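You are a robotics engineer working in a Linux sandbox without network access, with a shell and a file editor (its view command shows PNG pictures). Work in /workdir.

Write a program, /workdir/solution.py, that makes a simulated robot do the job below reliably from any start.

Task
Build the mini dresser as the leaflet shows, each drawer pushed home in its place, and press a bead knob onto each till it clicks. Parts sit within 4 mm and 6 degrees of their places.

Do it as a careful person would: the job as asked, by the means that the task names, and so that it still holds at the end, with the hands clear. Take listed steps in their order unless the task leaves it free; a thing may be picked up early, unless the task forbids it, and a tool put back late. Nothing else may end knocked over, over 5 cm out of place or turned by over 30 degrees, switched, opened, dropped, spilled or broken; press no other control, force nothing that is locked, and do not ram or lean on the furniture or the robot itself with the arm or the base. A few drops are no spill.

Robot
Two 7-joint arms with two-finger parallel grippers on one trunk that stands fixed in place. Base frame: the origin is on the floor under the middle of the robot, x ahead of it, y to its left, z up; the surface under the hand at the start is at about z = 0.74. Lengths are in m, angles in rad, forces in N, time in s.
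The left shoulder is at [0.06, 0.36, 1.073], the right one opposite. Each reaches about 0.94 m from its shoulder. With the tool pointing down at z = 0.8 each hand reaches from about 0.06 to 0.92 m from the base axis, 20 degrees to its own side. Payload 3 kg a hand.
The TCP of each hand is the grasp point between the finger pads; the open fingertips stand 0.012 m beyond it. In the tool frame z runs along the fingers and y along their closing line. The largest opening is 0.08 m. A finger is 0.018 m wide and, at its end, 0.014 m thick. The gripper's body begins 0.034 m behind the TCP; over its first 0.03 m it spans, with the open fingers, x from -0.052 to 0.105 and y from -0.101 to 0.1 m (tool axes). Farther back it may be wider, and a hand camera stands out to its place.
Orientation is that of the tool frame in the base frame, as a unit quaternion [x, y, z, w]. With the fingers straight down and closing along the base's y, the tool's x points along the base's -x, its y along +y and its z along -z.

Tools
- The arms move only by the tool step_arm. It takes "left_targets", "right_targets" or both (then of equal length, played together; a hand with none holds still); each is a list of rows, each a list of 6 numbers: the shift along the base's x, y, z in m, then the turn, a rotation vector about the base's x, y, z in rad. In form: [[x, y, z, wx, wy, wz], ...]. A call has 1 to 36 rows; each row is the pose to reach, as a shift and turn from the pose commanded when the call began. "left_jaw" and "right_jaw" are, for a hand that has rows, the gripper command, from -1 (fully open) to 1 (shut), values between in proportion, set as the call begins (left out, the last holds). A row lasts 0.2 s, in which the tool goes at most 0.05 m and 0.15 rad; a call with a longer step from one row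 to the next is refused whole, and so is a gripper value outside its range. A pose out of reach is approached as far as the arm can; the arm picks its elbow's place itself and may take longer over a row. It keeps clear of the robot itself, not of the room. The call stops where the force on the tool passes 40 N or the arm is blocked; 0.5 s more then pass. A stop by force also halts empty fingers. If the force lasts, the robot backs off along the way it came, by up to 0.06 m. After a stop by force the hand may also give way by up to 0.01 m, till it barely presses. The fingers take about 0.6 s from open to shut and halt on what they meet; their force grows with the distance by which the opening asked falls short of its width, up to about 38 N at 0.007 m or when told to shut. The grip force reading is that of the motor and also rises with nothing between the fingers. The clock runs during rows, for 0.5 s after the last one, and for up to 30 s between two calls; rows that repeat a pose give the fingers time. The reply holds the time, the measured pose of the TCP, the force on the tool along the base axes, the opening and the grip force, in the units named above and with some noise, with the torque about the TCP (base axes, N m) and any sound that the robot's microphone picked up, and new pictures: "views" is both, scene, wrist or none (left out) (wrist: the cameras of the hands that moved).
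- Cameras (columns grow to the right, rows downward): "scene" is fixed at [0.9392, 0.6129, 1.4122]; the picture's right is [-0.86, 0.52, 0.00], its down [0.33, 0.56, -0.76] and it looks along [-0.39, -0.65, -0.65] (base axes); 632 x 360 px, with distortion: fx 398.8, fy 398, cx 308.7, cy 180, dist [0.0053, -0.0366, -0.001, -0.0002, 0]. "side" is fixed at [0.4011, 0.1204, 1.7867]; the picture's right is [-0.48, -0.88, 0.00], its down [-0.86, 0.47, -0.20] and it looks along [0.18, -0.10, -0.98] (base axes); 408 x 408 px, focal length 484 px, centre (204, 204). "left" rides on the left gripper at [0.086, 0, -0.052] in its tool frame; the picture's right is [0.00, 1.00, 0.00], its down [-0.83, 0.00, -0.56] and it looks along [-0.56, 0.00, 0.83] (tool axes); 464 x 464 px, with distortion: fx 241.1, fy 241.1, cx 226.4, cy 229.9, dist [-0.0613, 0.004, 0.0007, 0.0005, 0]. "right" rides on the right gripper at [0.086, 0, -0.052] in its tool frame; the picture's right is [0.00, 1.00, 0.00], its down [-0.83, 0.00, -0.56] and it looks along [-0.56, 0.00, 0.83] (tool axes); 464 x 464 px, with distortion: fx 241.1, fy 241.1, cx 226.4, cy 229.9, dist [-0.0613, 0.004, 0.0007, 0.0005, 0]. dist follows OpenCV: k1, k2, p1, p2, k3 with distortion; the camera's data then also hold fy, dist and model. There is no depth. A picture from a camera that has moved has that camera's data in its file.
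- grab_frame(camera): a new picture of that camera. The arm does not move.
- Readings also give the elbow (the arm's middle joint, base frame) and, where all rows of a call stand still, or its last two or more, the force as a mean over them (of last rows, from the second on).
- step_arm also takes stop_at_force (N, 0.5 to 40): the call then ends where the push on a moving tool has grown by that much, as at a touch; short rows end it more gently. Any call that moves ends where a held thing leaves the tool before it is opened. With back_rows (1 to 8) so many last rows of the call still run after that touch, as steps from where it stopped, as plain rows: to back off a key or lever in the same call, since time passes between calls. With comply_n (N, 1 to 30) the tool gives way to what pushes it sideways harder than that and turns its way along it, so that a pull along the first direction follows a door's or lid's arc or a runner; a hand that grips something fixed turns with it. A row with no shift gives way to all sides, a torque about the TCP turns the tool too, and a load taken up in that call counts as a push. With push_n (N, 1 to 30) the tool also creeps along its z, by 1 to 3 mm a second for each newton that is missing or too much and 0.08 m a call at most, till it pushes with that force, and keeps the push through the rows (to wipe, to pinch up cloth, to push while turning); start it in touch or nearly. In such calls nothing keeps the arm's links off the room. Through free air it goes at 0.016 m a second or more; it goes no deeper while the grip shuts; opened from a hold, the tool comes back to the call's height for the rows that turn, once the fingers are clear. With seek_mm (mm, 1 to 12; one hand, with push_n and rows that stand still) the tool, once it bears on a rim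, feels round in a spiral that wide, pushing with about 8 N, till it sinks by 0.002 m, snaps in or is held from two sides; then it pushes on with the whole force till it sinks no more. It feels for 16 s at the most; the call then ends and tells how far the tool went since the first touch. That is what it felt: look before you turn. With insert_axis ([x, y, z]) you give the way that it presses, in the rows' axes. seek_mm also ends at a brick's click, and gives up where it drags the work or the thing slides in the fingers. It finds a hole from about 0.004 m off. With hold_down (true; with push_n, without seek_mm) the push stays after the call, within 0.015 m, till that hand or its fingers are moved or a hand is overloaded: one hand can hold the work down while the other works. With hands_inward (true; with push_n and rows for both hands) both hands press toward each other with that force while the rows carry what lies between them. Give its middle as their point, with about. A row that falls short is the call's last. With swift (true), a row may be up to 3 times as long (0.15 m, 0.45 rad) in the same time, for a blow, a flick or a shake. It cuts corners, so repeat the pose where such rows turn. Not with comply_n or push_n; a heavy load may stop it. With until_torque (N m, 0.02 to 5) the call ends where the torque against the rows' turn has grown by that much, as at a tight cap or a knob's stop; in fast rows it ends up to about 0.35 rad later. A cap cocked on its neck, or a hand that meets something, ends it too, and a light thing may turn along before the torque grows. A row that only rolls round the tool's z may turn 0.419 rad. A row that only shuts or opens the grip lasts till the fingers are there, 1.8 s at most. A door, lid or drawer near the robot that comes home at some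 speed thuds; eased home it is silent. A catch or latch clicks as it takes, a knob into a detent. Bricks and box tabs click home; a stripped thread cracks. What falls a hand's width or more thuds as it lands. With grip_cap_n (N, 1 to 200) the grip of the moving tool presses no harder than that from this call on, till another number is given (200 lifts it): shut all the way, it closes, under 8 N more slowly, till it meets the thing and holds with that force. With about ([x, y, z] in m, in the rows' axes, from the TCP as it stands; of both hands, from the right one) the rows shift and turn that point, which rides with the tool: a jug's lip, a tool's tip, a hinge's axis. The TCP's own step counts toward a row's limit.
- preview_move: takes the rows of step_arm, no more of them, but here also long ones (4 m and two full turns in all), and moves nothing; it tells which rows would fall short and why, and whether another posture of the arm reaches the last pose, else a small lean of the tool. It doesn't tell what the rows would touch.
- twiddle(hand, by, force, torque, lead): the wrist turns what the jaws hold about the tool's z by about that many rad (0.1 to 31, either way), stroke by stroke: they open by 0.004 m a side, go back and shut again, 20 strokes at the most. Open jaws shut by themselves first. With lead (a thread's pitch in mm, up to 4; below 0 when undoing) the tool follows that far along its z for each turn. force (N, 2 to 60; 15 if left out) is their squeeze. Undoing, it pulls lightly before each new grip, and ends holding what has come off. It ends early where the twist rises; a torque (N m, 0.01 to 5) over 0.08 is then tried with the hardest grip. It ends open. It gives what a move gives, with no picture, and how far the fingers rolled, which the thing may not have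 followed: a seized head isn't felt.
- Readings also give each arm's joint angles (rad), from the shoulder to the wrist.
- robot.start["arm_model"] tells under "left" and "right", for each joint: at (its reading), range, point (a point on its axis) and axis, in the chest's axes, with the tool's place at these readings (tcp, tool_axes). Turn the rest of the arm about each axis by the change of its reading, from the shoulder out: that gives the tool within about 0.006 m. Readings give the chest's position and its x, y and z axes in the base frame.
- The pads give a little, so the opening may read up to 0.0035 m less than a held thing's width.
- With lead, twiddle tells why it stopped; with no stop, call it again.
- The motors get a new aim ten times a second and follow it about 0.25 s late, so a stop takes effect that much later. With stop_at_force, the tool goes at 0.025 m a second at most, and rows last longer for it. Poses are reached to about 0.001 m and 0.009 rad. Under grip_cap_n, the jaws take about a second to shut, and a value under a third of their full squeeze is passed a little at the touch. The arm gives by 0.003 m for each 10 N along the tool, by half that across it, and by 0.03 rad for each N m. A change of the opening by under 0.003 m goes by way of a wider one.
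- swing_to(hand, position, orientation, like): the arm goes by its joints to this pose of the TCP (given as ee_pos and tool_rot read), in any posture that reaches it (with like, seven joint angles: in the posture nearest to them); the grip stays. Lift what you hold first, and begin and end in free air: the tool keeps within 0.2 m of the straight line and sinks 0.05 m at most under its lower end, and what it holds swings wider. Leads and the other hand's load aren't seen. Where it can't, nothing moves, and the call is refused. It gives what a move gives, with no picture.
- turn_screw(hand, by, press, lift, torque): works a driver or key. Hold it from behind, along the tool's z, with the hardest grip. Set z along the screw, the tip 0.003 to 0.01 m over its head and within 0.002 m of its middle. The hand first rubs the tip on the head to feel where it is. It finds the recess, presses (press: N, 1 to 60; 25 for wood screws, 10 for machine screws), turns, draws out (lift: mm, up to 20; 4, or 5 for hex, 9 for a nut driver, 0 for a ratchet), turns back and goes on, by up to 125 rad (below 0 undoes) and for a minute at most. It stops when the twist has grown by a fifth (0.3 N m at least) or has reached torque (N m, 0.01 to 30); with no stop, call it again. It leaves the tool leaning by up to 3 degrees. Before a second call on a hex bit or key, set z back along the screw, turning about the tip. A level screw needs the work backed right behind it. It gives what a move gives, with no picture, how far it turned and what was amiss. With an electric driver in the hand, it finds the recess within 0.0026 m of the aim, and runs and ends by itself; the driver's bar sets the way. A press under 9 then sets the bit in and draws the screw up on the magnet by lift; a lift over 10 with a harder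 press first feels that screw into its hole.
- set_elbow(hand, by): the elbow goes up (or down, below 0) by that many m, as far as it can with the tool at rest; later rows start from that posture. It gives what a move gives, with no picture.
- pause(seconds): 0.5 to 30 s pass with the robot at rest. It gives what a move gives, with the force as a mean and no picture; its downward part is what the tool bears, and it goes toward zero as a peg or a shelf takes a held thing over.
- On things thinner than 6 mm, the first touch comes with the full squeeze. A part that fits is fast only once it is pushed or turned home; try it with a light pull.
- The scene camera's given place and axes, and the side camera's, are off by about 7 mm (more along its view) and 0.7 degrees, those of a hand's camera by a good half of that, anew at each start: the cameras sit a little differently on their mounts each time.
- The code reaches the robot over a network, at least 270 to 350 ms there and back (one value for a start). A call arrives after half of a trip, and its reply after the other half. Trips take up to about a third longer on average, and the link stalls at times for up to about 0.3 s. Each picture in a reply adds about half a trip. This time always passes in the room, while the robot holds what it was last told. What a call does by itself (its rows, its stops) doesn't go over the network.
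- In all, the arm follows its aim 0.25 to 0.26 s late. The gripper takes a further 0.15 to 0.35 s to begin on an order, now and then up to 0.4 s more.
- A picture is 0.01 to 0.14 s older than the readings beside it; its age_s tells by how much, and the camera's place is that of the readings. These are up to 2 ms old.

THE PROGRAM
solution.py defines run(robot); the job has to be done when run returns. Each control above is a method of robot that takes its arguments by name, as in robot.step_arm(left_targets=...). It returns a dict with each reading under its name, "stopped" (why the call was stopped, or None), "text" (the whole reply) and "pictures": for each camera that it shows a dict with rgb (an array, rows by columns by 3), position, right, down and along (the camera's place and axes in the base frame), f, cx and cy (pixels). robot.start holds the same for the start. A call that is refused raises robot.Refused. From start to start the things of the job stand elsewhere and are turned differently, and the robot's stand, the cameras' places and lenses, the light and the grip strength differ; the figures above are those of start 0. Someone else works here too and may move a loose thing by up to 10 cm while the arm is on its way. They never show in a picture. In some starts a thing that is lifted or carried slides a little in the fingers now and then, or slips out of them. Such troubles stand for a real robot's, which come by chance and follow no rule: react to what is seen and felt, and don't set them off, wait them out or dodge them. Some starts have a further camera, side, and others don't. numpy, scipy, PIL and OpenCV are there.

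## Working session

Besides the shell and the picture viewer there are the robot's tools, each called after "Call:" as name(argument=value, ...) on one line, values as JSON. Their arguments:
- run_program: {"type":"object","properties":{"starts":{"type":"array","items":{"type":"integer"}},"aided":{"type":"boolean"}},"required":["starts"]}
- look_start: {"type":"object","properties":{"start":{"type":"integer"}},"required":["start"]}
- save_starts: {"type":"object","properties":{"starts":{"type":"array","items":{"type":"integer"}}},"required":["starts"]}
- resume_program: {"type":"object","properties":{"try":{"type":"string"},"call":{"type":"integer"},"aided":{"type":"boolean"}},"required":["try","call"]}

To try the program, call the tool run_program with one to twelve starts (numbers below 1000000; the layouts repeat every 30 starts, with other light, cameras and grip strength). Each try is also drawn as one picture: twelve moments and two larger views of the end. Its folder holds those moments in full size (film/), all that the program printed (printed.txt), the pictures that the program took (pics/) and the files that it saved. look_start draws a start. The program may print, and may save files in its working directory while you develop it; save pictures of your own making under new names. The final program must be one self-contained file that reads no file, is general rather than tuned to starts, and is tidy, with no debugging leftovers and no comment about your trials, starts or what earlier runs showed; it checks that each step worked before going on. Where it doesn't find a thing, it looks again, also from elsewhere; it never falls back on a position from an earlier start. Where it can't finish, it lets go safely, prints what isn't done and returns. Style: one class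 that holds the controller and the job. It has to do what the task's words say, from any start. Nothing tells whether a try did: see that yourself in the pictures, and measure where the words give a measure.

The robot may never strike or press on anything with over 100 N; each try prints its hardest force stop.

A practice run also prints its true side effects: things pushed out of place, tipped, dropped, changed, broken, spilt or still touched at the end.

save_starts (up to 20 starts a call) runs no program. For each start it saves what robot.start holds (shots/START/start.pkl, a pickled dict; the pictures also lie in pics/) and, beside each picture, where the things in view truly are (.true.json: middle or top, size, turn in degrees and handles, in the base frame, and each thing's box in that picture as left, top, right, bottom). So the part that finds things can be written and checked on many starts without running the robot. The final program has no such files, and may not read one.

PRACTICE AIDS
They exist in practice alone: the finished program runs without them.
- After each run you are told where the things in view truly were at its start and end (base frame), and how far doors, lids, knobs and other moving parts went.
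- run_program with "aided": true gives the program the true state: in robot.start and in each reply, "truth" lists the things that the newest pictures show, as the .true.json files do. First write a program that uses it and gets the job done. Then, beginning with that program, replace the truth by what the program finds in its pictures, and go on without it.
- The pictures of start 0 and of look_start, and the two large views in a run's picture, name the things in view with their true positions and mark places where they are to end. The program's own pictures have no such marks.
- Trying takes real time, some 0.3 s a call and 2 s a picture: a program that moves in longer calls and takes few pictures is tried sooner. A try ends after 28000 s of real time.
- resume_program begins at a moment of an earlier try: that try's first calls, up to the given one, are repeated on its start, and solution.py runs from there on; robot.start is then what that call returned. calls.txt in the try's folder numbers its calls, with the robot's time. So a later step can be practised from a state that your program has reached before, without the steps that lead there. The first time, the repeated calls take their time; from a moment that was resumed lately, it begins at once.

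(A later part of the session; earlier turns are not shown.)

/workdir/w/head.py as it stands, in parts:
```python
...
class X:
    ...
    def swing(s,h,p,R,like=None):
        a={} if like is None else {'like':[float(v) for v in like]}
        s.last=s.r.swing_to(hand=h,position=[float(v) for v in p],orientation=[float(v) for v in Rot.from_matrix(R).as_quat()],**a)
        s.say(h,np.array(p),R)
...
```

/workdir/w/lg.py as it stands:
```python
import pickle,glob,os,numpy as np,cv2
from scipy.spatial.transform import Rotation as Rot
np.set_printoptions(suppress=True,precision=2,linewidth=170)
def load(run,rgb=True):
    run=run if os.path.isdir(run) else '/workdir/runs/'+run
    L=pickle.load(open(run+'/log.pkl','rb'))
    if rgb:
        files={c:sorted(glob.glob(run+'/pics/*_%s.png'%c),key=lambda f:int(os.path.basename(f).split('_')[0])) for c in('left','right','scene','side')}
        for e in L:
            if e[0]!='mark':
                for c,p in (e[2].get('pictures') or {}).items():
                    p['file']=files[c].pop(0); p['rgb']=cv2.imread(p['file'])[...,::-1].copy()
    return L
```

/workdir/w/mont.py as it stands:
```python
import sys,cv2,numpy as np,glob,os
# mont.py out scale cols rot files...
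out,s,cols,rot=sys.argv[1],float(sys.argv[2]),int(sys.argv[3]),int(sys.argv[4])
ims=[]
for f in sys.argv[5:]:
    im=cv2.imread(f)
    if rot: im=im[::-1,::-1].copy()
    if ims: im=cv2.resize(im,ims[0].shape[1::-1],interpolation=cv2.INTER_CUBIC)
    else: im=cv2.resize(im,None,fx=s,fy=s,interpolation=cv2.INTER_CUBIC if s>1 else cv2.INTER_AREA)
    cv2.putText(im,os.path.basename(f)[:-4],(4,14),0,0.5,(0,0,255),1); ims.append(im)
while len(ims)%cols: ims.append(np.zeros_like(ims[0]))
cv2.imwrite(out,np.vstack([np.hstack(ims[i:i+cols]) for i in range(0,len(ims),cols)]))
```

```bash
cd /workdir/w; python3 - <<'E'
from lg import *
import re
for run in sorted(glob.glob('../runs/012_*')):
    L=load(run,False); tag=''
    for i,e in enumerate(L):
        if e[0]=='step_arm':
            t=[l for l in e[2]['text'].split('\n') if not re.match(r'(left|right)(_| joints)|chest|time_s',l)]
            if t: print(run[-2:],e[2]['time_s'],e[2]['stopped'],t,[k for k in e[2] if 'hand' in k], np.round(e[2][('left' if 'left_targets' in e[1] else 'right')+'_joint angles'],2))
E
python3 mont.py a.png 0.7 5 0 $(ls ../runs/012_start35/pics/*.png | grep -v -e 000_ | head -20)
```

```text
32 36.7 None ['right hand out of reach, approached as far as the arm can: row 2 (row 2: joint 7 at its end (1 is at the shoulder); short by 0.001 m and 0.105 rad)'] ['right hand out of reach, approached as far as the arm can'] [ 1.64  1.62 -1.51  2.36  1.59  1.63  2.07]
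33 9.5 None ['right hand out of reach, approached as far as the arm can: row 13 (row 13: the arm is stretched; short by 0.025 m and 0.017 rad)'] ['right hand out of reach, approached as far as the arm can'] [0.45 1.14 0.14 0.51 0.03 1.77 0.5 ]
33 40.7 None ['right hand out of reach, approached as far as the arm can: row 1 (row 1: joint 7 at its end (1 is at the shoulder); short by 0.001 m and 0.087 rad)'] ['right hand out of reach, approached as far as the arm can'] [ 1.13  1.66 -1.6   1.75  1.57  1.72  2.08]
33 53.6 None ['left hand out of reach, approached as far as the arm can: row 14 (row 14: the arm is stretched; short by 0.003 m and 0.0 rad)'] ['left hand out of reach, approached as far as the arm can'] [0.35 1.08 0.13 0.6  0.02 1.78 0.43]
35 39.7 None ['right hand out of reach, approached as far as the arm can: row 1 (row 1: joint 7 at its end (1 is at the shoulder); short by 0.0 m and 0.087 rad)'] ['right hand out of reach, approached as far as the arm can'] [ 1.71  1.55 -1.49  2.33  1.56  1.58  2.07]
37 39.5 None ['right hand out of reach, approached as far as the arm can: row 1 (row 1: joint 7 at its end (1 is at the shoulder); short by 0.0 m and 0.087 rad)'] ['right hand out of reach, approached as far as the arm can'] [ 1.71  1.54 -1.49  2.33  1.54  1.57  2.07]
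40 37.5 None ['right hand out of reach, approached as far as the arm can: row 27 (row 27: joint 2, 7 at its end (1 is at the shoulder); short by 0.001 m and 0.052 rad)'] ['right hand out of reach, approached as far as the arm can'] [ 1.57  1.72 -1.56  2.17  1.65  1.73  2.07]
40 38.6 None ['right hand out of reach, approached as far as the arm can: row 1 (row 1: joint 2, 7 at its end (1 is at the shoulder); short by 0.001 m and 0.087 rad)'] ['right hand out of reach, approached as far as the arm can'] [ 1.57  1.72 -1.56  2.17  1.65  1.73  2.07]
43 39.2 None ['right hand out of reach, approached as far as the arm can: row 4 (row 4: joint 7 at its end (1 is at the shoulder); short by 0.0 m and 0.07 rad)'] ['right hand out of reach, approached as far as the arm can'] [ 1.32  1.62 -1.51  2.22  1.57  1.61  2.07]
46 38.9 None ['right hand out of reach, approached as far as the arm can: row 27 (row 27: joint 2, 7 at its end (1 is at the shoulder); short by 0.002 m and 0.052 rad)'] ['right hand out of reach, approached as far as the arm can'] [ 1.57  1.72 -1.56  2.16  1.64  1.73  2.07]
46 40.0 None ['right hand out of reach, approached as far as the arm can: row 1 (row 1: joint 2, 7 at its end (1 is at the shoulder); short by 0.001 m and 0.087 rad)'] ['right hand out of reach, approached as far as the arm can'] [ 1.57  1.72 -1.56  2.17  1.64  1.73  2.07]
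49 39.5 None ['right hand out of reach, approached as far as the arm can: row 2 (row 2: joint 7 at its end (1 is at the shoulder); short by 0.0 m and 0.105 rad)'] ['right hand out of reach, approached as far as the arm can'] [ 1.64  1.53 -1.48  2.36  1.54  1.56  2.07]
51 8.8 None ['right hand out of reach, approached as far as the arm can: row 13 (row 13: the arm is stretched; short by 0.006 m and 0.0 rad)'] ['right hand out of reach, approached as far as the arm can'] [ 0.34  1.17  0.17  0.49 -0.02  1.8   0.42]
51 41.1 None ['right hand out of reach, approached as far as the arm can: row 2 (row 2: joint 2, 7 at its end (1 is at the shoulder); short by 0.001 m and 0.122 rad)'] ['right hand out of reach, approached as far as the arm can'] [ 0.95  1.69 -1.6   1.65  1.62  1.69  2.07]
51 54.2 None ['left hand out of reach, approached as far as the arm can: row 14 (row 14: the arm is stretched; short by 0.011 m and 0.017 rad)'] ['left hand out of reach, approached as far as the arm can'] [0.45 1.11 0.12 0.52 0.04 1.78 0.5 ]
52 39.2 None ['right hand out of reach, approached as far as the arm can: row 2 (row 2: joint 7 at its end (1 is at the shoulder); short by 0.001 m and 0.105 rad)'] ['right hand out of reach, approached as far as the arm can'] [ 1.64  1.61 -1.5   2.36  1.58  1.62  2.08]
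56 39.5 None ['right hand out of reach, approached as far as the arm can: row 4 (row 4: joint 2, 7 at its end (1 is at the shoulder); short by 0.001 m and 0.052 rad)'] ['right hand out of reach, approached as far as the arm can'] [ 1.33  1.72 -1.55  2.22  1.64  1.7   2.07]
57 8.4 None ['right hand out of reach, approached as far as the arm can: row 12 (row 12: the arm is stretched; short by 0.004 m and 0.0 rad)'] ['right hand out of reach, approached as far as the arm can'] [ 0.43  1.11  0.18  0.56 -0.    1.74  0.5 ]
57 38.7 None ['right hand out of reach, approached as far as the arm can: row 1 (row 1: joint 2, 7 at its end (1 is at the shoulder); short by 0.001 m and 0.087 rad)'] ['right hand out of reach, approached as far as the arm can'] [ 1.13  1.71 -1.64  1.75  1.61  1.76  2.07]
57 51.5 None ['left hand out of reach, approached as far as the arm can: row 14 (row 14: the arm is stretched; short by 0.004 m and 0.0 rad)'] ['left hand out of reach, approached as far as the arm can'] [0.36 1.17 0.15 0.43 0.   1.85 0.43]
```

View /workdir/w/a.png

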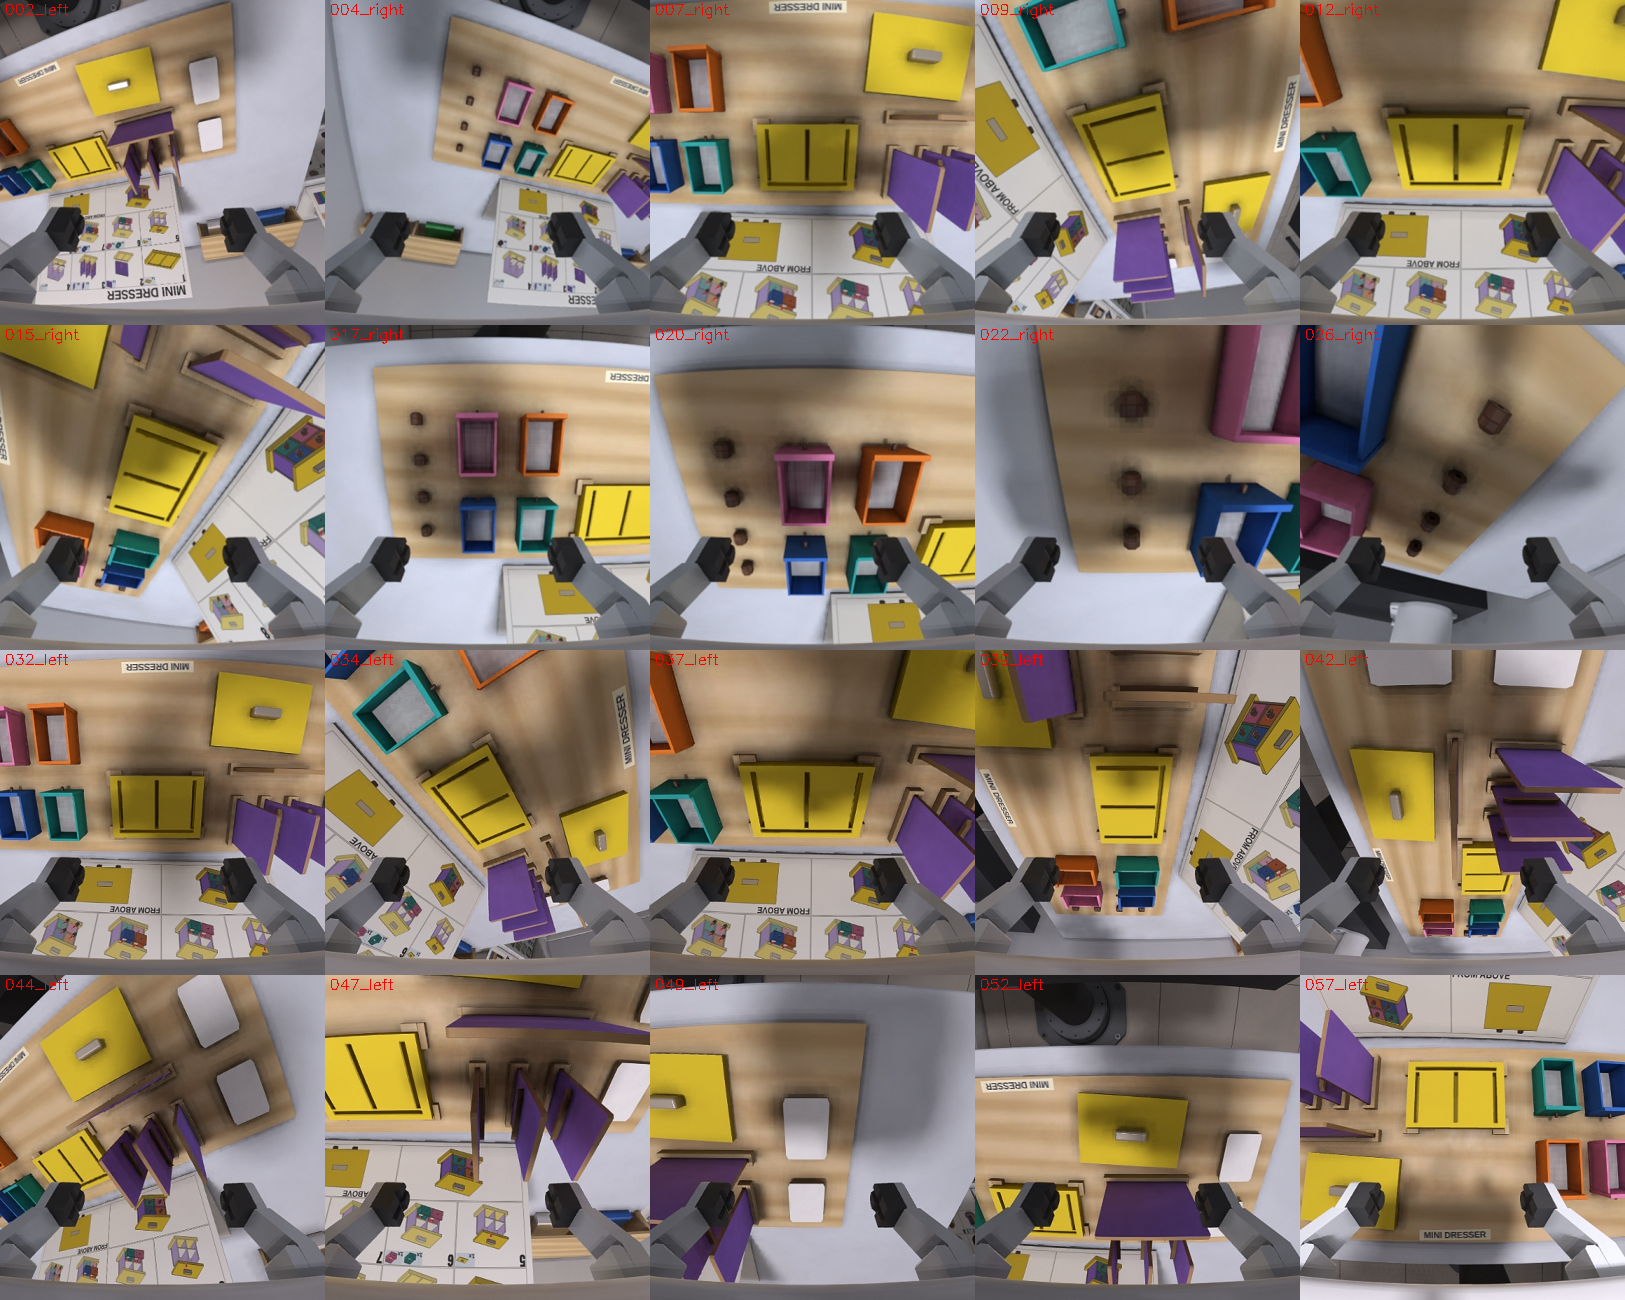

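```bash
cd /workdir/w; cat > src/a_geo.py <<'E'
from itertools import combinations, product
from types import SimpleNamespace

import cv2
import numpy as np
from scipy.spatial import ConvexHull
from scipy.spatial.transform import Rotation

MM = 0.001
DEG = np.pi / 180
X, Y, Z = np.eye(3)
DOWN = np.diag([-1.0, 1.0, -1.0])


# ---------------------------------------------------------------- poses

def frame(position=(0, 0, 0), rotation=np.eye(3)):
    pose = np.eye(4)
    pose[:3, :3], pose[:3, 3] = rotation, position
    return pose


def twist(vector):
    """Pose from a shift and a rotation vector."""
    return frame(vector[:3], cv2.Rodrigues(np.array(vector[3:], float))[0])


def at(x=0.0, y=0.0, z=0.0, yaw=0.0, pitch=0.0, roll=0.0):
    """Pose from millimetres and degrees."""
    return frame(np.array([x, y, z]) * MM, Rotation.from_euler('ZYX', [yaw, pitch, roll], degrees=True).as_matrix())


def tool(position, yaw=0.0, tilt=0.0, roll=0.0):
    """Hand pointing down, turned by yaw, then leaned towards +x by tilt and towards +y by roll (degrees)."""
    return frame(position, Rotation.from_euler('XYZ', [roll, -tilt, yaw], degrees=True).as_matrix() @ DOWN)


def inverse(pose):
    return frame(-pose[:3, 3] @ pose[:3, :3], pose[:3, :3].T)


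def apply(pose, points):
    return np.asarray(points) @ pose[:3, :3].T + pose[:3, 3]


def moved(pose, shift):
    return frame(pose[:3, 3] + shift, pose[:3, :3])


def gap(start, end):
    """Shift and rotation vector that lead from one pose to another."""
    return np.r_[end[:3, 3] - start[:3, 3], Rotation.from_matrix(end[:3, :3] @ start[:3, :3].T).as_rotvec()]


def unit(vectors):
    return vectors / (np.linalg.norm(vectors, axis=-1, keepdims=True) + 1e-12)


# ---------------------------------------------------------------- shapes

# Typical log(R/G), log(G/B) of each material.
CHROMA = {'wood': (0.17, 0.23), 'white': (0.0, -0.03), 'yellow': (0.15, 1.2), 'orange': (0.7, 0.9),
          'teal': (-0.9, 0.1), 'blue': (-0.75, -0.7), 'purple': (0.4, -0.65), 'pink': (0.65, -0.35),
          'brown': (0.38, 0.1), 'groove': (0.15, 1.2), 'hand': (0.0, 0.0)}
PAINTS = list(CHROMA)


def solid(corners, paint, faces=None):
    """Convex body with corners in mm; faces may give the paint of the two faces across one axis."""
    corners = np.array(corners, float) * MM
    planes = np.unique(ConvexHull(corners).equations.round(7) + 0.0, axis=0)
    touches = np.abs(corners @ planes[:, :3].T + planes[:, 3]) < 1e-6
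    edges = [(corners[i], corners[j]) for i, j in combinations(range(len(corners)), 2)
             if (touches[i] & touches[j]).sum() > 1]
    paints = np.full(len(planes), PAINTS.index(paint))
    if faces:
        paints[np.abs(planes[:, :3] @ faces[0]) > 0.99] = PAINTS.index(faces[1])
    return SimpleNamespace(corners=corners, planes=planes, edges=np.array(edges), paints=paints)


def box(x, y, z, paint, faces=None):
    """Each extent is a (low, high) pair or a half width."""
    return solid(list(product(*[span if np.ndim(span) else (-span, span) for span in (x, y, z)])), paint, faces)


def thing(name, paint, solids, **more):
    corners = np.vstack([body.corners for body in solids])
    return SimpleNamespace(name=name, paint=paint, solids=solids, corners=corners, pose=None,
                           radius=np.linalg.norm(corners, axis=1).max(), **more)


def cast(things, origin, rays):
    """First surface met by each unit ray: distance, index of the thing, paint and normal."""
    hit = SimpleNamespace(depth=np.full(len(rays), 9.0), index=np.full(len(rays), -1),
                          paint=np.zeros(len(rays), int), normal=np.zeros((len(rays), 3)))
    for index, item in enumerate(things):
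        start, local = apply(inverse(item.pose), origin), rays @ item.pose[:3, :3]
        near = np.flatnonzero(start @ start - (local @ start) ** 2 < item.radius ** 2)
        local = local[near]
        for body in item.solids if len(near) else ():
            slope = local @ body.planes[:, :3].T + 1e-12
            reach = -(body.planes[:, :3] @ start + body.planes[:, 3]) / slope
            enter = np.where(slope < 0, reach, -9.0)
            first = enter.max(1)
            met = (first > 0) & (first < np.where(slope < 0, 9.0, reach).min(1)) & (first < hit.depth[near])
            face, ray = enter[met].argmax(1), near[met]
            hit.depth[ray], hit.index[ray], hit.paint[ray] = first[met], index, body.paints[face]
            hit.normal[ray] = body.planes[face, :3] @ item.pose[:3, :3].T
    return hit


def clearance(things, points):
    """Least distance from the points to the things, negative inside."""
    least = 1.0
    for item in things:
        local = apply(inverse(item.pose), points)
        local = local[np.linalg.norm(local, axis=1) < item.radius + 0.03]
        for body in item.solids if len(local) else ():
            least = min(least, (local @ body.planes[:, :3].T + body.planes[:, 3]).max(1).min())
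    return least


# ---------------------------------------------------------------- pictures

MOUNT = frame([0.0863, 0, -0.0518], Rotation.from_euler('ZY', [90, 0], degrees=True).as_matrix())
MOUNT[:3, :3] = Rotation.from_euler('Y', -34.22, degrees=True).as_matrix() @ MOUNT[:3, :3]


def project(view, points, camera=None):
    """Pixels of points in the base frame; points far outside the field of view are sent off the picture."""
    camera = view.camera if camera is None else camera
    local = (points - camera[:3, 3]) @ camera[:3, :3]
    x, y = np.clip(local[:, :2] / np.maximum(local[:, 2:], 1e-4), -1.5, 1.5).T
    k1, k2, p1, p2, k3 = view.distortion
    r = x * x + y * y
    radial = 1 + r * (k1 + r * (k2 + r * k3))
    return np.c_[x * radial + 2 * p1 * x * y + p2 * (r + 2 * x * x),
                 y * radial + 2 * p2 * x * y + p1 * (r + 2 * y * y)] * view.focal + view.centre


def sight(view, pixels):
    """Unit rays through pixels, in the base frame."""
    flat = ((np.reshape(pixels, (-1, 1, 2)) - view.centre) / view.focal).astype(np.float64)
    flat = cv2.undistortPoints(flat, np.eye(3), view.distortion).reshape(-1, 2)
    return unit(np.c_[flat, np.ones(len(flat))]) @ view.camera[:3, :3].T


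def on_level(view, pixels, height):
    """Where the rays through pixels meet a level plane."""
    rays, origin = sight(view, pixels), view.camera[:3, 3]
    return origin + rays * ((height - origin[2]) / np.minimum(rays[:, 2], -0.02))[:, None]


def develop(picture):
    """A picture with its lens data, its log-chroma planes and the pose that the robot gives for its camera."""
    rgb = cv2.GaussianBlur(picture['rgb'].astype(np.float32), (0, 0), 0.7)
    logs = np.log(cv2.GaussianBlur(rgb, (0, 0), 0.7) + 4)
    left, _, right = np.linalg.svd(np.array([picture['right'], picture['down'], picture['along']]).T)
    given = frame(picture['position'], left @ right)
    return SimpleNamespace(rgb=rgb, chroma=logs[..., :2] - logs[..., 1:], given=given, camera=given,
                           size=np.array(rgb.shape[1::-1]), centre=np.array([picture['cx'], picture['cy']]),
                           focal=np.array([picture['f'], picture.get('fy', picture['f'])]),
                           distortion=np.array(picture.get('dist', np.zeros(5)), float), blind=[])


def find_edges(view, item, others, reach):
    """Pairs the visible edges of a thing with the edges in the picture within reach pixels of them.

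    Returns points in the thing's frame, the pixels found for them, the edge normals there,
    and how many points were looked for.
    """
    edges = np.vstack([body.edges for body in item.solids])
    ends = project(view, apply(item.pose, edges.reshape(-1, 3))).reshape(-1, 2, 2)
    length = np.linalg.norm(ends[:, 1] - ends[:, 0], axis=1)
    counts = np.where(length < 4, 0, np.clip(length / 4, 3, 30)).astype(int)
    which = np.repeat(np.arange(len(edges)), counts)
    share = np.concatenate([np.arange(1, count + 1) / (count + 1) for count in counts])
    direction = edges[which, 1] - edges[which, 0]
    local = edges[which, 0] + share[:, None] * direction
    points, tangent, origin = apply(item.pose, local), unit(direction) @ item.pose[:3, :3].T, view.camera[:3, 3]
    pixels, distance = project(view, points), np.linalg.norm(points - origin, axis=1)
    aside = unit(np.cross(tangent, points - origin)) * (1.3 * distance / view.focal[0])[:, None]
    scene = [item] + others + view.blind
    on, before, after = (cast(scene, origin, unit(points + side * aside - origin)) for side in (0, -1, 1))
    mine = [(hit.index == 0) & (hit.depth < distance + 0.02) for hit in (before, after)]
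    step = np.array(list(CHROMA.values()))
    step = step[after.paint] - step[before.paint]
    contrast = np.linalg.norm(step, axis=1)
    differ = ((before.paint != after.paint) | ((before.normal * after.normal).sum(1) < 0.8)
              | (np.abs(before.depth - after.depth) > 0.02))
    keep = ((on.depth > distance - 0.7 * MM) & (mine[0] | mine[1]) & differ
            & (pixels > 4).all(1) & (pixels < view.size - 5).all(1))
    for hit in before, after:
        keep &= (hit.index == 0) | (hit.depth > distance - 3 * MM)
    if reach > 2.5 and (keep & (contrast > 0.3)).sum() > 0.3 * keep.sum():
        keep &= contrast > 0.3
    local, points, pixels, step, contrast = (a[keep] for a in (local, points, pixels, step, contrast))
    if not keep.any():
        return local, pixels, pixels, 0
    along = unit(project(view, points + tangent[keep] * 1e-4) - pixels)
    normal = along[:, ::-1] * [1, -1]
    normal *= np.sign(((project(view, points + aside[keep]) - pixels) * normal).sum(1))[:, None]

    offsets = np.arange(-reach - 2, reach + 2.01, 0.5)

    def profile(image):
        line = pixels[:, None] + offsets[:, None] * normal[:, None]
        return np.mean([cv2.remap(image, (line + side * along[:, None]).astype(np.float32), None, cv2.INTER_CUBIC,
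                                  borderMode=cv2.BORDER_REPLICATE) for side in (-1, 0, 1)], 0)

    rgb, chroma = profile(view.rgb), profile(view.chroma)
    slope = np.linalg.norm(rgb[:, 2:] - rgb[:, :-2], axis=2)[:, 2:-2]
    peak = (slope[:, 1:-1] >= slope[:, :-2]) & (slope[:, 1:-1] >= slope[:, 2:]) & (slope[:, 1:-1] > 2.5)
    fitting = ((chroma[:, 8:] - chroma[:, :-8]) * step[:, None]).sum(2) / (contrast[:, None] ** 2 + 1e-9)
    fitting = np.where(contrast[:, None] > 0.3, np.clip(fitting - 0.05, 0, 0.6), 1)
    merit = peak * np.sqrt(slope[:, 1:-1]) * fitting * np.exp(-0.5 * (offsets[4:-4] / reach) ** 2)
    row, best = np.arange(len(merit)), merit.argmax(1)
    a, b, c = (slope[row, best + shift] for shift in range(3))
    offset = offsets[4:-4][best] + 0.25 * (a - c) / np.minimum(a - 2 * b + c, -1e-6)
    found = merit[row, best] > 0
    return local[found], (pixels + offset[:, None] * normal)[found], normal[found], len(found)


def solve(misfit, spread, guess, scale):
    """Robust least squares for pixel misfits, with a prior of the given spread about zero."""
    free = np.flatnonzero(spread)
    guess = guess.copy()
    errors = misfit(guess)
    slopes = np.array([(misfit(guess + 1e-6 * np.eye(len(guess))[i]) - errors) * 1e6 for i in free])
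    prior, change = 1 / np.asarray(spread)[free] ** 2, np.zeros(len(free))
    for width in scale * np.array([3, 2, 1.5, 1, 1, 1]):
        weighted = slopes / (1 + ((errors + change @ slopes) / width) ** 2) / max(scale, 0.7) ** 2
        change = -np.linalg.solve(weighted @ slopes.T + np.diag(prior), weighted @ errors + prior * guess[free])
    guess[free] += change
    return guess
E
cat > src/t_models.py <<'E'
def plinth_shape():
    return [box(53, 76, (-18, 0), 'yellow')]
E
cat > vt.py <<'E'
from lg import *
exec(open('/workdir/w/src/a_geo.py').read())
def views(run):
    L=load(run); out=[]; tag='start'; O=None; last=None
    for e in L:
        if e[0]=='mark':
            if e[2][0]=='tag': tag=e[2][1]
            if e[2][0]=='O': O=e[2][1]
            continue
        if 'time_s' in e[2]: last=e[2]
        for c,p in (e[2].get('pictures') or {}).items():
            v=develop(p); v.hand=c; v.tag=tag; v.truth=e[2].get('truth'); v.raw=p['rgb']; v.last=last; v.file=p['file']; out.append(v)
    return out,O
def draw(v,items,others=[],s=3,reach=None,crop=True):
    im=cv2.resize(v.raw,None,fx=s,fy=s,interpolation=cv2.INTER_CUBIC); allp=[]
    for it in items:
        loc,px,n,cnt=find_edges(v,it,[o for o in others+items if o is not it],reach or 1.5)
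        if not len(loc): continue
        q=project(v,apply(it.pose,loc)); allp.append(q)
        for a,b in zip(q,px):
            cv2.circle(im,tuple(((a+.5)*s*16-8).astype(int)),12,(255,0,0),-1,cv2.LINE_AA,4)
            if reach: cv2.circle(im,tuple(((b+.5)*s*16-8).astype(int)),12,(0,255,255),-1,cv2.LINE_AA,4)
    return im
def ortho(v,o,a,b,ra,rb,res=0.2):
    A,B=np.meshgrid(np.arange(ra[0],ra[1],res),np.arange(rb[0],rb[1],res))
    uv=project(v,(np.array(o)+MM*(A[...,None]*np.array(a)+B[...,None]*np.array(b))).reshape(-1,3)).reshape(*A.shape,2).astype(np.float32)
    im=cv2.remap(v.raw,uv,None,cv2.INTER_CUBIC)
    for t in np.arange(np.ceil(ra[0]/10)*10,ra[1],10):
        u=int(round((t-ra[0])/res)); im[::5,u:u+1]=255; cv2.putText(im,'%d'%t,(u+1,10),0,0.35,(255,0,0),1)
    for t in np.arange(np.ceil(rb[0]/10)*10,rb[1],10):
        u=int(round((t-rb[0])/res)); im[u:u+1,::5]=255; cv2.putText(im,'%d'%t,(1,u-1),0,0.35,(255,0,0),1)
    return im
def save(n,im): cv2.imwrite(n,np.ascontiguousarray(im[...,::-1]))
def calib(vv,pl,others=[],sp=None):
    spread=np.r_[[4*MM]*3,[0.8*DEG]*3,20*MM,20*MM,2*MM,0,0,5*DEG] if sp is None else sp
    x=np.zeros(12); P0=pl.pose.copy()
    for reach in(10,6,3,2,1.5):
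        pl.pose=P0@twist(x[6:])
        for v in vv: v.camera=v.given@twist(x[:6])
        E=[find_edges(v,pl,others,reach) for v in vv]
        def mis(x):
            P=P0@twist(x[6:]); C=twist(x[:6])
            return np.concatenate([((project(v,apply(P,e[0]),v.given@C)-e[1])*e[2]).sum(1) for v,e in zip(vv,E)])
        x=solve(mis,spread,x,max(0.3,reach/5))
    pl.pose=P0@twist(x[6:]); r=mis(x)
    return x,r,E
E
cat > t1.py <<'E'
from vt import *
print(MOUNT)
import time
for run in sorted(glob.glob('../runs/012_*')):
    vs,O=views(run)
    for h in('left','right'):
        pl=thing('plinth','yellow',[box(53,76,(-18,0),'yellow')]); pl.pose=frame(O+[0,0,.766])
        t=time.time(); x,r,E=calib([v for v in vs if v.hand==h and v.tag=='cal'],pl)
        print(run[-2:],h[0],x[:3]*1e3,x[3:6]/DEG,x[6:9]*1e3,round(x[11]/DEG,2),'med %.2f'%np.median(abs(r)),len(r),sum(e[3] for e in E),'%.2fs'%(time.time()-t))
E
python3 t1.py
```

```text
[[ 0.   -0.83 -0.56  0.09]
 [ 1.    0.    0.    0.  ]
 [ 0.   -0.56  0.83 -0.05]
 [ 0.    0.    0.    1.  ]]
32 l [-0.54  1.12 -0.6 ] [-0.13 -0.2   0.43] [ 0.15  0.06 -0.57] -0.04 med 0.12 575 586 0.16s
32 r [  0.78 -12.51  -2.98] [-3.13 -0.55 -0.34] [-0.54 -0.05 -2.76] 0.3 med 0.30 372 573 0.14s
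33 l [-1.09  3.45  4.15] [-0.15  0.01 -0.03] [-0.03  0.34 -0.43] 0.11 med 0.11 581 589 0.17s
33 r [  3.17  -8.47 -15.99] [-1.53 -1.11 -1.54] [ 2.03  2.12 -4.62] 1.71 med 0.36 441 580 0.13s
35 l [3.34 4.96 6.05] [-0.15  0.29 -0.03] [-0.25  0.33 -0.12] -0.14 med 0.11 595 603 0.21s
35 r [  0.59  13.37 -11.69] [ 0.86 -0.64  0.34] [ 2.02 -1.57 -0.04] -0.5 med 0.32 474 569 0.23s
37 l [  3.21   6.47 -13.76] [ 0.68 -0.46  0.41] [0.88 1.46 0.44] -0.76 med 0.27 434 566 0.19s
37 r [  5.19 -12.9   -4.57] [-3.47 -1.12 -0.87] [-0.66  0.08 -2.88] 0.12 med 0.41 398 571 0.20s
40 l [0.85 2.36 0.28] [-0.19 -0.1   0.06] [ 0.35 -0.08 -0.51] 0.11 med 0.10 577 590 0.20s
40 r [ -3.9  -10.39  -1.34] [-3.1   0.71 -0.08] [-0.43 -0.66 -3.49] 0.89 med 0.41 397 573 0.16s
43 l [  0.39   1.78 -14.05] [ 0.53  0.16 -0.39] [-4.7   6.11 -2.4 ] 0.04 med 0.19 511 567 0.18s
43 r [ -1.22 -19.16  -7.68] [-4.07  0.29 -0.13] [-0.48 -2.07 -2.29] 0.66 med 0.62 389 566 0.19s
46 l [ 0.27 -2.37 -9.42] [-0.26  0.05 -0.25] [-0.18  0.2  -0.31] 0.22 med 0.16 549 571 0.16s
46 r [  3.52 -15.29  -7.7 ] [-3.   -0.12  0.07] [-1.9   0.49 -4.71] -0.08 med 0.33 387 565 0.14s
49 l [ 0.89 -0.32  2.37] [-0.22 -0.01 -0.  ] [ 0.34 -0.03 -0.73] 0.21 med 0.08 588 594 0.22s
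49 r [ -0.41 -15.63  -4.16] [-2.74 -0.46 -0.32] [-1.05 -0.02 -5.73] 0.2 med 0.52 379 569 0.19s
51 l [ -0.33  -0.39 -15.62] [-0.61  0.59 -0.56] [ 5.2  -3.8  -3.63] 0.71 med 0.22 432 529 0.17s
51 r [-2.76  0.65 -6.13] [ 0.19  0.03 -0.31] [-0.43  0.4  -0.25] 0.29 med 0.11 588 601 0.19s
52 l [ -0.58   3.77 -12.59] [-0.24  0.07 -0.11] [ 1.85 -1.4  -3.81] 0.31 med 0.25 438 566 0.19s
52 r [-4.37  2.58  0.26] [-0.07 -0.03 -0.45] [ 0.44 -0.49 -0.94] 0.11 med 0.12 568 578 0.17s
56 l [-2.37 -8.   -2.34] [-1.65  1.52 -0.39] [-0.64  0.11 -6.13] 0.67 med 0.27 408 580 0.19s
56 r [-3.58  0.57  1.24] [-0.06  0.06  0.5 ] [-0.03 -0.33 -0.84] -0.33 med 0.10 568 577 0.20s
57 l [-1.28  1.36 -1.97] [0.16 0.09 0.11] [-0.62  0.11 -1.12] -0.08 med 0.10 570 580 0.14s
57 r [ 0.78  1.7  -4.22] [-0.28  0.38 -0.42] [-1.06  0.28 -0.52] 0.41 med 0.12 568 598 0.19s
```

```bash
cd /workdir/w; cat > t2.py <<'E'
from vt import *
ims=[]
for run in('012_start32','012_start43'):
    vs,O=views(run)
    pl=thing('plinth','yellow',[box(53,76,(-18,0),'yellow')]); pl.pose=frame(O+[0,0,.766])
    ims.append(np.hstack([draw(v,[pl],s=2,reach=10)[200:700,220:700] for v in vs if v.hand=='right' and v.tag=='cal']))
save('a.png',np.vstack(ims))
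E
python3 t2.py
```

```text
(no output)
```

View /workdir/w/a.png

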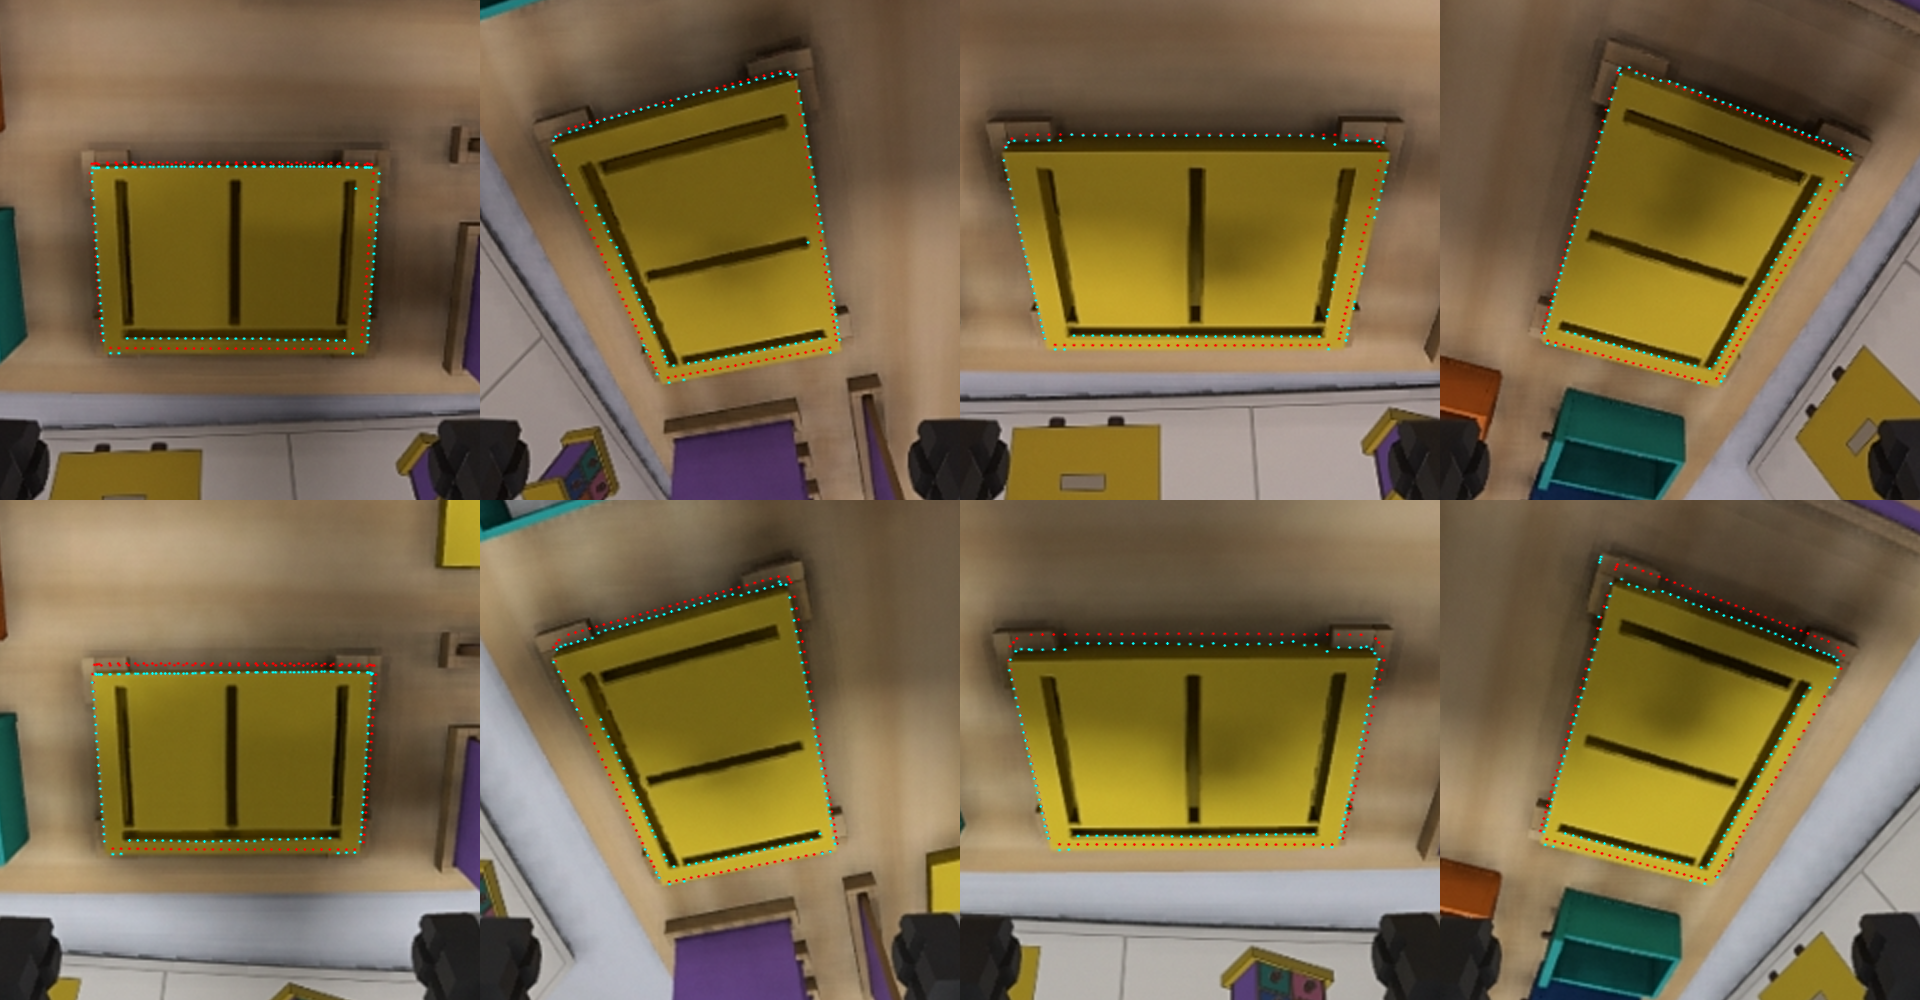

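```bash
cd /workdir/w; python3 - <<'E'
s=open('src/a_geo.py').read()
s=s.replace("""CHROMA = {'wood': (0.17, 0.23), 'white': (0.0, -0.03), 'yellow': (0.15, 1.2), 'orange': (0.7, 0.9),
          'teal': (-0.9, 0.1), 'blue': (-0.75, -0.7), 'purple': (0.4, -0.65), 'pink': (0.65, -0.35),
          'brown': (0.38, 0.1), 'groove': (0.15, 1.2), 'hand': (0.0, 0.0)}""",
"""CHROMA = {'wood': (0.17, 0.23), 'white': (0.0, -0.03), 'yellow': (0.09, 0.69), 'orange': (0.45, 0.53),
          'teal': (-0.69, 0.1), 'blue': (-0.52, -0.47), 'purple': (0.35, -0.58), 'pink': (0.6, -0.33),
          'brown': (0.38, 0.1), 'groove': (0.09, 0.69), 'hand': (0.0, 0.0)}""")
s=s.replace("""    left, _, right =""","""    chroma = logs[..., :2] - logs[..., 1:]
    chroma *= 0.7 / np.maximum(np.linalg.norm(chroma, axis=2, keepdims=True), 0.7)
    left, _, right =""").replace("chroma=logs[..., :2] - logs[..., 1:], given","chroma=chroma, given")
open('src/a_geo.py','w').write(s)
s=open('vt.py').read().replace("for reach in(10,6,3,2,1.5)","for reach in(16,8,4,2,1.5)"); open('vt.py','w').write(s)
E
python3 t1.py
```

```text
[[ 0.   -0.83 -0.56  0.09]
 [ 1.    0.    0.    0.  ]
 [ 0.   -0.56  0.83 -0.05]
 [ 0.    0.    0.    1.  ]]
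32 l [-0.56  0.81 -0.35] [-0.17 -0.21  0.43] [ 0.12  0.04 -0.8 ] -0.04 med 0.12 580 589 0.20s
32 r [-0.14 -0.67  4.83] [ 0.27 -0.28  0.18] [ 0.55  0.49 -1.16] -0.14 med 0.10 576 582 0.22s
33 l [-1.06  3.35  4.22] [-0.17  0.   -0.05] [-0.06  0.33 -0.45] 0.12 med 0.11 579 590 0.21s
33 r [-2.63 -2.64 -7.09] [0.1  0.53 0.06] [ 0.05  0.08 -0.06] 0.26 med 0.11 556 595 0.19s
35 l [3.31 4.86 6.14] [-0.16  0.29 -0.04] [-0.27  0.32 -0.18] -0.12 med 0.11 599 604 0.21s
35 r [3.55 3.15 7.92] [0.13 0.03 0.01] [-0.23  0.   -0.81] -0.07 med 0.12 566 587 0.20s
37 l [ 3.15 -2.24  7.5 ] [-0.07  0.27  0.07] [-0.17  0.03 -0.21] -0.13 med 0.10 591 602 0.22s
37 r [-0.22  0.13  0.76] [ 0.17  0.23 -0.2 ] [-0.16 -0.22 -0.96] 0.06 med 0.10 569 577 0.20s
40 l [0.87 2.13 0.48] [-0.22 -0.11  0.07] [ 0.32 -0.11 -0.68] 0.1 med 0.11 579 590 0.22s
40 r [0.13 0.87 5.41] [-0.   -0.21  0.27] [ 0.71  0.08 -0.48] -0.01 med 0.09 574 582 0.21s
43 l [ 1.41 -0.1   8.15] [ 0.04 -0.1  -0.22] [ 0.16 -0.67 -1.  ] -0.21 med 0.10 585 602 0.20s
43 r [-0.09 -2.99 -3.26] [0.11 0.03 0.39] [ 0.07 -1.13 -1.16] 0.05 med 0.16 571 576 0.20s
46 l [ 0.26 -2.28 -9.76] [-0.32  0.05 -0.31] [-0.21  0.2   0.35] 0.25 med 0.15 537 573 0.18s
46 r [ 2.32 -2.45  0.33] [ 0.12  0.19 -0.11] [-0.29 -0.06 -0.13] 0.19 med 0.12 572 578 0.22s
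49 l [ 0.91 -0.56  2.48] [-0.28 -0.02 -0.  ] [ 0.29 -0.06 -0.74] 0.2 med 0.08 590 594 0.19s
49 r [-2.48 -3.1   2.41] [ 0.31  0.09 -0.34] [ 0.29 -0.27 -0.92] 0.42 med 0.10 568 578 0.20s
51 l [ 3.53 -1.91  0.99] [0.17 0.37 0.17] [-0.17  0.03  0.06] 0.04 med 0.12 540 555 0.20s
51 r [-2.8  0.6 -6.1] [ 0.18  0.04 -0.3 ] [-0.43  0.4  -0.27] 0.28 med 0.12 588 601 0.20s
52 l [1.83 1.65 1.98] [0.23 0.09 0.19] [ 0.04 -0.26  0.06] 0.01 med 0.10 581 595 0.20s
52 r [-4.39  2.6   0.25] [-0.07 -0.03 -0.45] [ 0.44 -0.49 -0.92] 0.11 med 0.12 567 578 0.22s
56 l [ 0.6  -3.11  7.86] [-0.37  0.22 -0.12] [-0.17 -0.26 -0.49] 0.07 med 0.10 587 603 0.22s
56 r [-3.6   0.62  1.16] [-0.06  0.06  0.5 ] [-0.03 -0.33 -0.74] -0.33 med 0.10 570 577 0.20s
57 l [-1.21  1.58 -2.39] [0.13 0.08 0.08] [-0.63  0.11 -0.49] -0.07 med 0.11 567 580 0.18s
57 r [ 0.63  1.19 -3.84] [-0.34  0.39 -0.39] [-1.15  0.19 -0.79] 0.4 med 0.13 568 599 0.16s
```

```bash
cd /workdir/w; cat > t1.py <<'E'
from vt import *
cors={}
for run in sorted(glob.glob('../runs/012_*')):
    vs,O=views(run)
    for h in('left','right'):
        pl=thing('plinth','yellow',[box(53,76,(-18,0),'yellow')]); pl.pose=frame(O+[0,0,.766])
        x,r,E=calib([v for v in vs if v.hand==h and v.tag in('cal','survey','drawers','upright','f40','top','wide')],pl)
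        print(run[-2:],h[0],x[:3]*1e3,x[3:6]/DEG,x[6:9]*1e3,round(x[11]/DEG,2),'med %.2f'%np.median(abs(r)),len(r),sum(e[3] for e in E))
        cors[run[-2:],h]=(twist(x[:6]),pl.pose)
pickle.dump(cors,open('cors.pkl','wb'))
E
python3 t1.py; cat >> vt.py <<'E'
def cviews(n):
    vs,O=views('012_start%s'%n); cors=pickle.load(open('/workdir/w/cors.pkl','rb'))
    vs=[v for v in vs if v.hand in('left','right')]
    for v in vs: v.camera=v.given@cors[str(n),v.hand][0]
    return vs,O,cors[str(n),'left'][1]
E
cat > t2.py <<'E'
from vt import *
vs,O,P=cviews(49)
g=lambda h,t,i=0:[v for v in vs if v.hand==h and v.tag==t][i]
a=ortho(g('left','cal',0),P[:3,3],-Y,-X,(-92,92),(-68,68)); b=ortho(g('left','cal',0),P[:3,3]-0.008*Z,-Y,-X,(-92,92),(-68,68))
c=ortho(g('left','cal',3),P[:3,3],-Y,-X,(-92,92),(-68,68)); d=ortho(g('left','cal',3),P[:3,3]-0.008*Z,-Y,-X,(-92,92),(-68,68))
save('a.png',np.vstack([np.hstack([a,b]),np.hstack([c,d])]))
E
python3 t2.py
```

```text
32 l [-0.72  1.48 -0.79] [-0.05 -0.16  0.44] [ 0.14  0.12 -0.5 ] -0.05 med 0.14 1153 1223
32 r [-0.27 -0.65  4.87] [ 0.27 -0.24  0.05] [ 0.55  0.49 -1.18] -0.02 med 0.09 777 796
33 l [-1.    3.14  4.4 ] [-0.21 -0.01  0.07] [-0.04  0.31 -0.49] -0.0 med 0.13 1116 1190
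33 r [-2.25 -2.55 -7.11] [0.12 0.44 0.25] [ 0.16 -0.06 -0.01] 0.03 med 0.12 722 778
35 l [3.49 4.08 6.67] [-0.27  0.27 -0.18] [-0.26  0.41 -0.81] 0.0 med 0.11 1150 1243
35 r [2.98 2.96 8.01] [0.1  0.17 0.07] [-0.23 -0.01 -0.99] -0.08 med 0.14 761 801
37 l [ 2.79 -2.37  7.44] [-0.1   0.37 -0.01] [-0.15  0.1  -0.2 ] -0.05 med 0.12 1139 1231
37 r [-0.01  0.38  0.64] [ 0.21  0.18 -0.14] [-0.16 -0.22 -0.84] -0.03 med 0.11 762 788
40 l [0.92 2.95 0.03] [-0.07 -0.13  0.13] [ 0.34 -0.04 -0.39] 0.05 med 0.13 1153 1209
40 r [-0.09  0.76  5.46] [-0.02 -0.15  0.31] [ 0.7   0.06 -0.55] -0.04 med 0.09 763 785
43 l [1.32 0.75 7.35] [ 0.1  -0.05 -0.38] [ 0.25 -0.56  0.06] -0.02 med 0.14 1116 1227
43 r [-0.6  -2.5  -3.54] [0.19 0.14 0.53] [ 0.09 -1.13 -0.88] -0.05 med 0.14 774 787
46 l [ 0.41 -3.13 -9.21] [-0.39  0.03 -0.04] [-0.25  0.33 -0.68] -0.01 med 0.21 1084 1198
46 r [ 2.5  -2.54  0.45] [0.1  0.14 0.08] [-0.29 -0.05 -0.19] 0.01 med 0.12 768 785
49 l [ 1.6  -0.07  1.95] [-0.24 -0.18  0.16] [ 0.34 -0.03 -0.15] 0.0 med 0.10 1148 1230
49 r [-1.75 -2.97  2.3 ] [ 0.34 -0.08  0.09] [ 0.3  -0.29 -0.91] -0.06 med 0.11 763 789
51 l [ 4.12 -2.5   1.22] [0.04 0.27 0.12] [-0.15  0.12  0.13] 0.03 med 0.14 937 1104
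51 r [-2.5   0.74 -6.16] [ 0.21 -0.04 -0.08] [-0.42  0.37 -0.25] 0.04 med 0.14 765 795
52 l [2.05 1.39 2.24] [0.21 0.05 0.18] [ 0.01 -0.2  -0.3 ] 0.01 med 0.10 1155 1221
52 r [-3.94  2.35  0.43] [-0.1  -0.13 -0.27] [ 0.43 -0.49 -1.07] -0.1 med 0.13 760 789
56 l [ 0.93 -2.84  7.53] [-0.36  0.16 -0.13] [-0.12 -0.13 -0.17] 0.07 med 0.14 1124 1227
56 r [-4.33  0.52  1.2 ] [-0.08  0.24  0.24] [-0.04 -0.34 -0.81] -0.01 med 0.11 763 785
57 l [-1.21  2.31 -2.72] [0.27 0.1  0.11] [-0.58  0.24 -0.38] -0.06 med 0.14 1084 1186
57 r [ 1.57  1.49 -4.03] [-0.3   0.15 -0.06] [-0.91 -0.05 -0.63] -0.01 med 0.14 729 783
```

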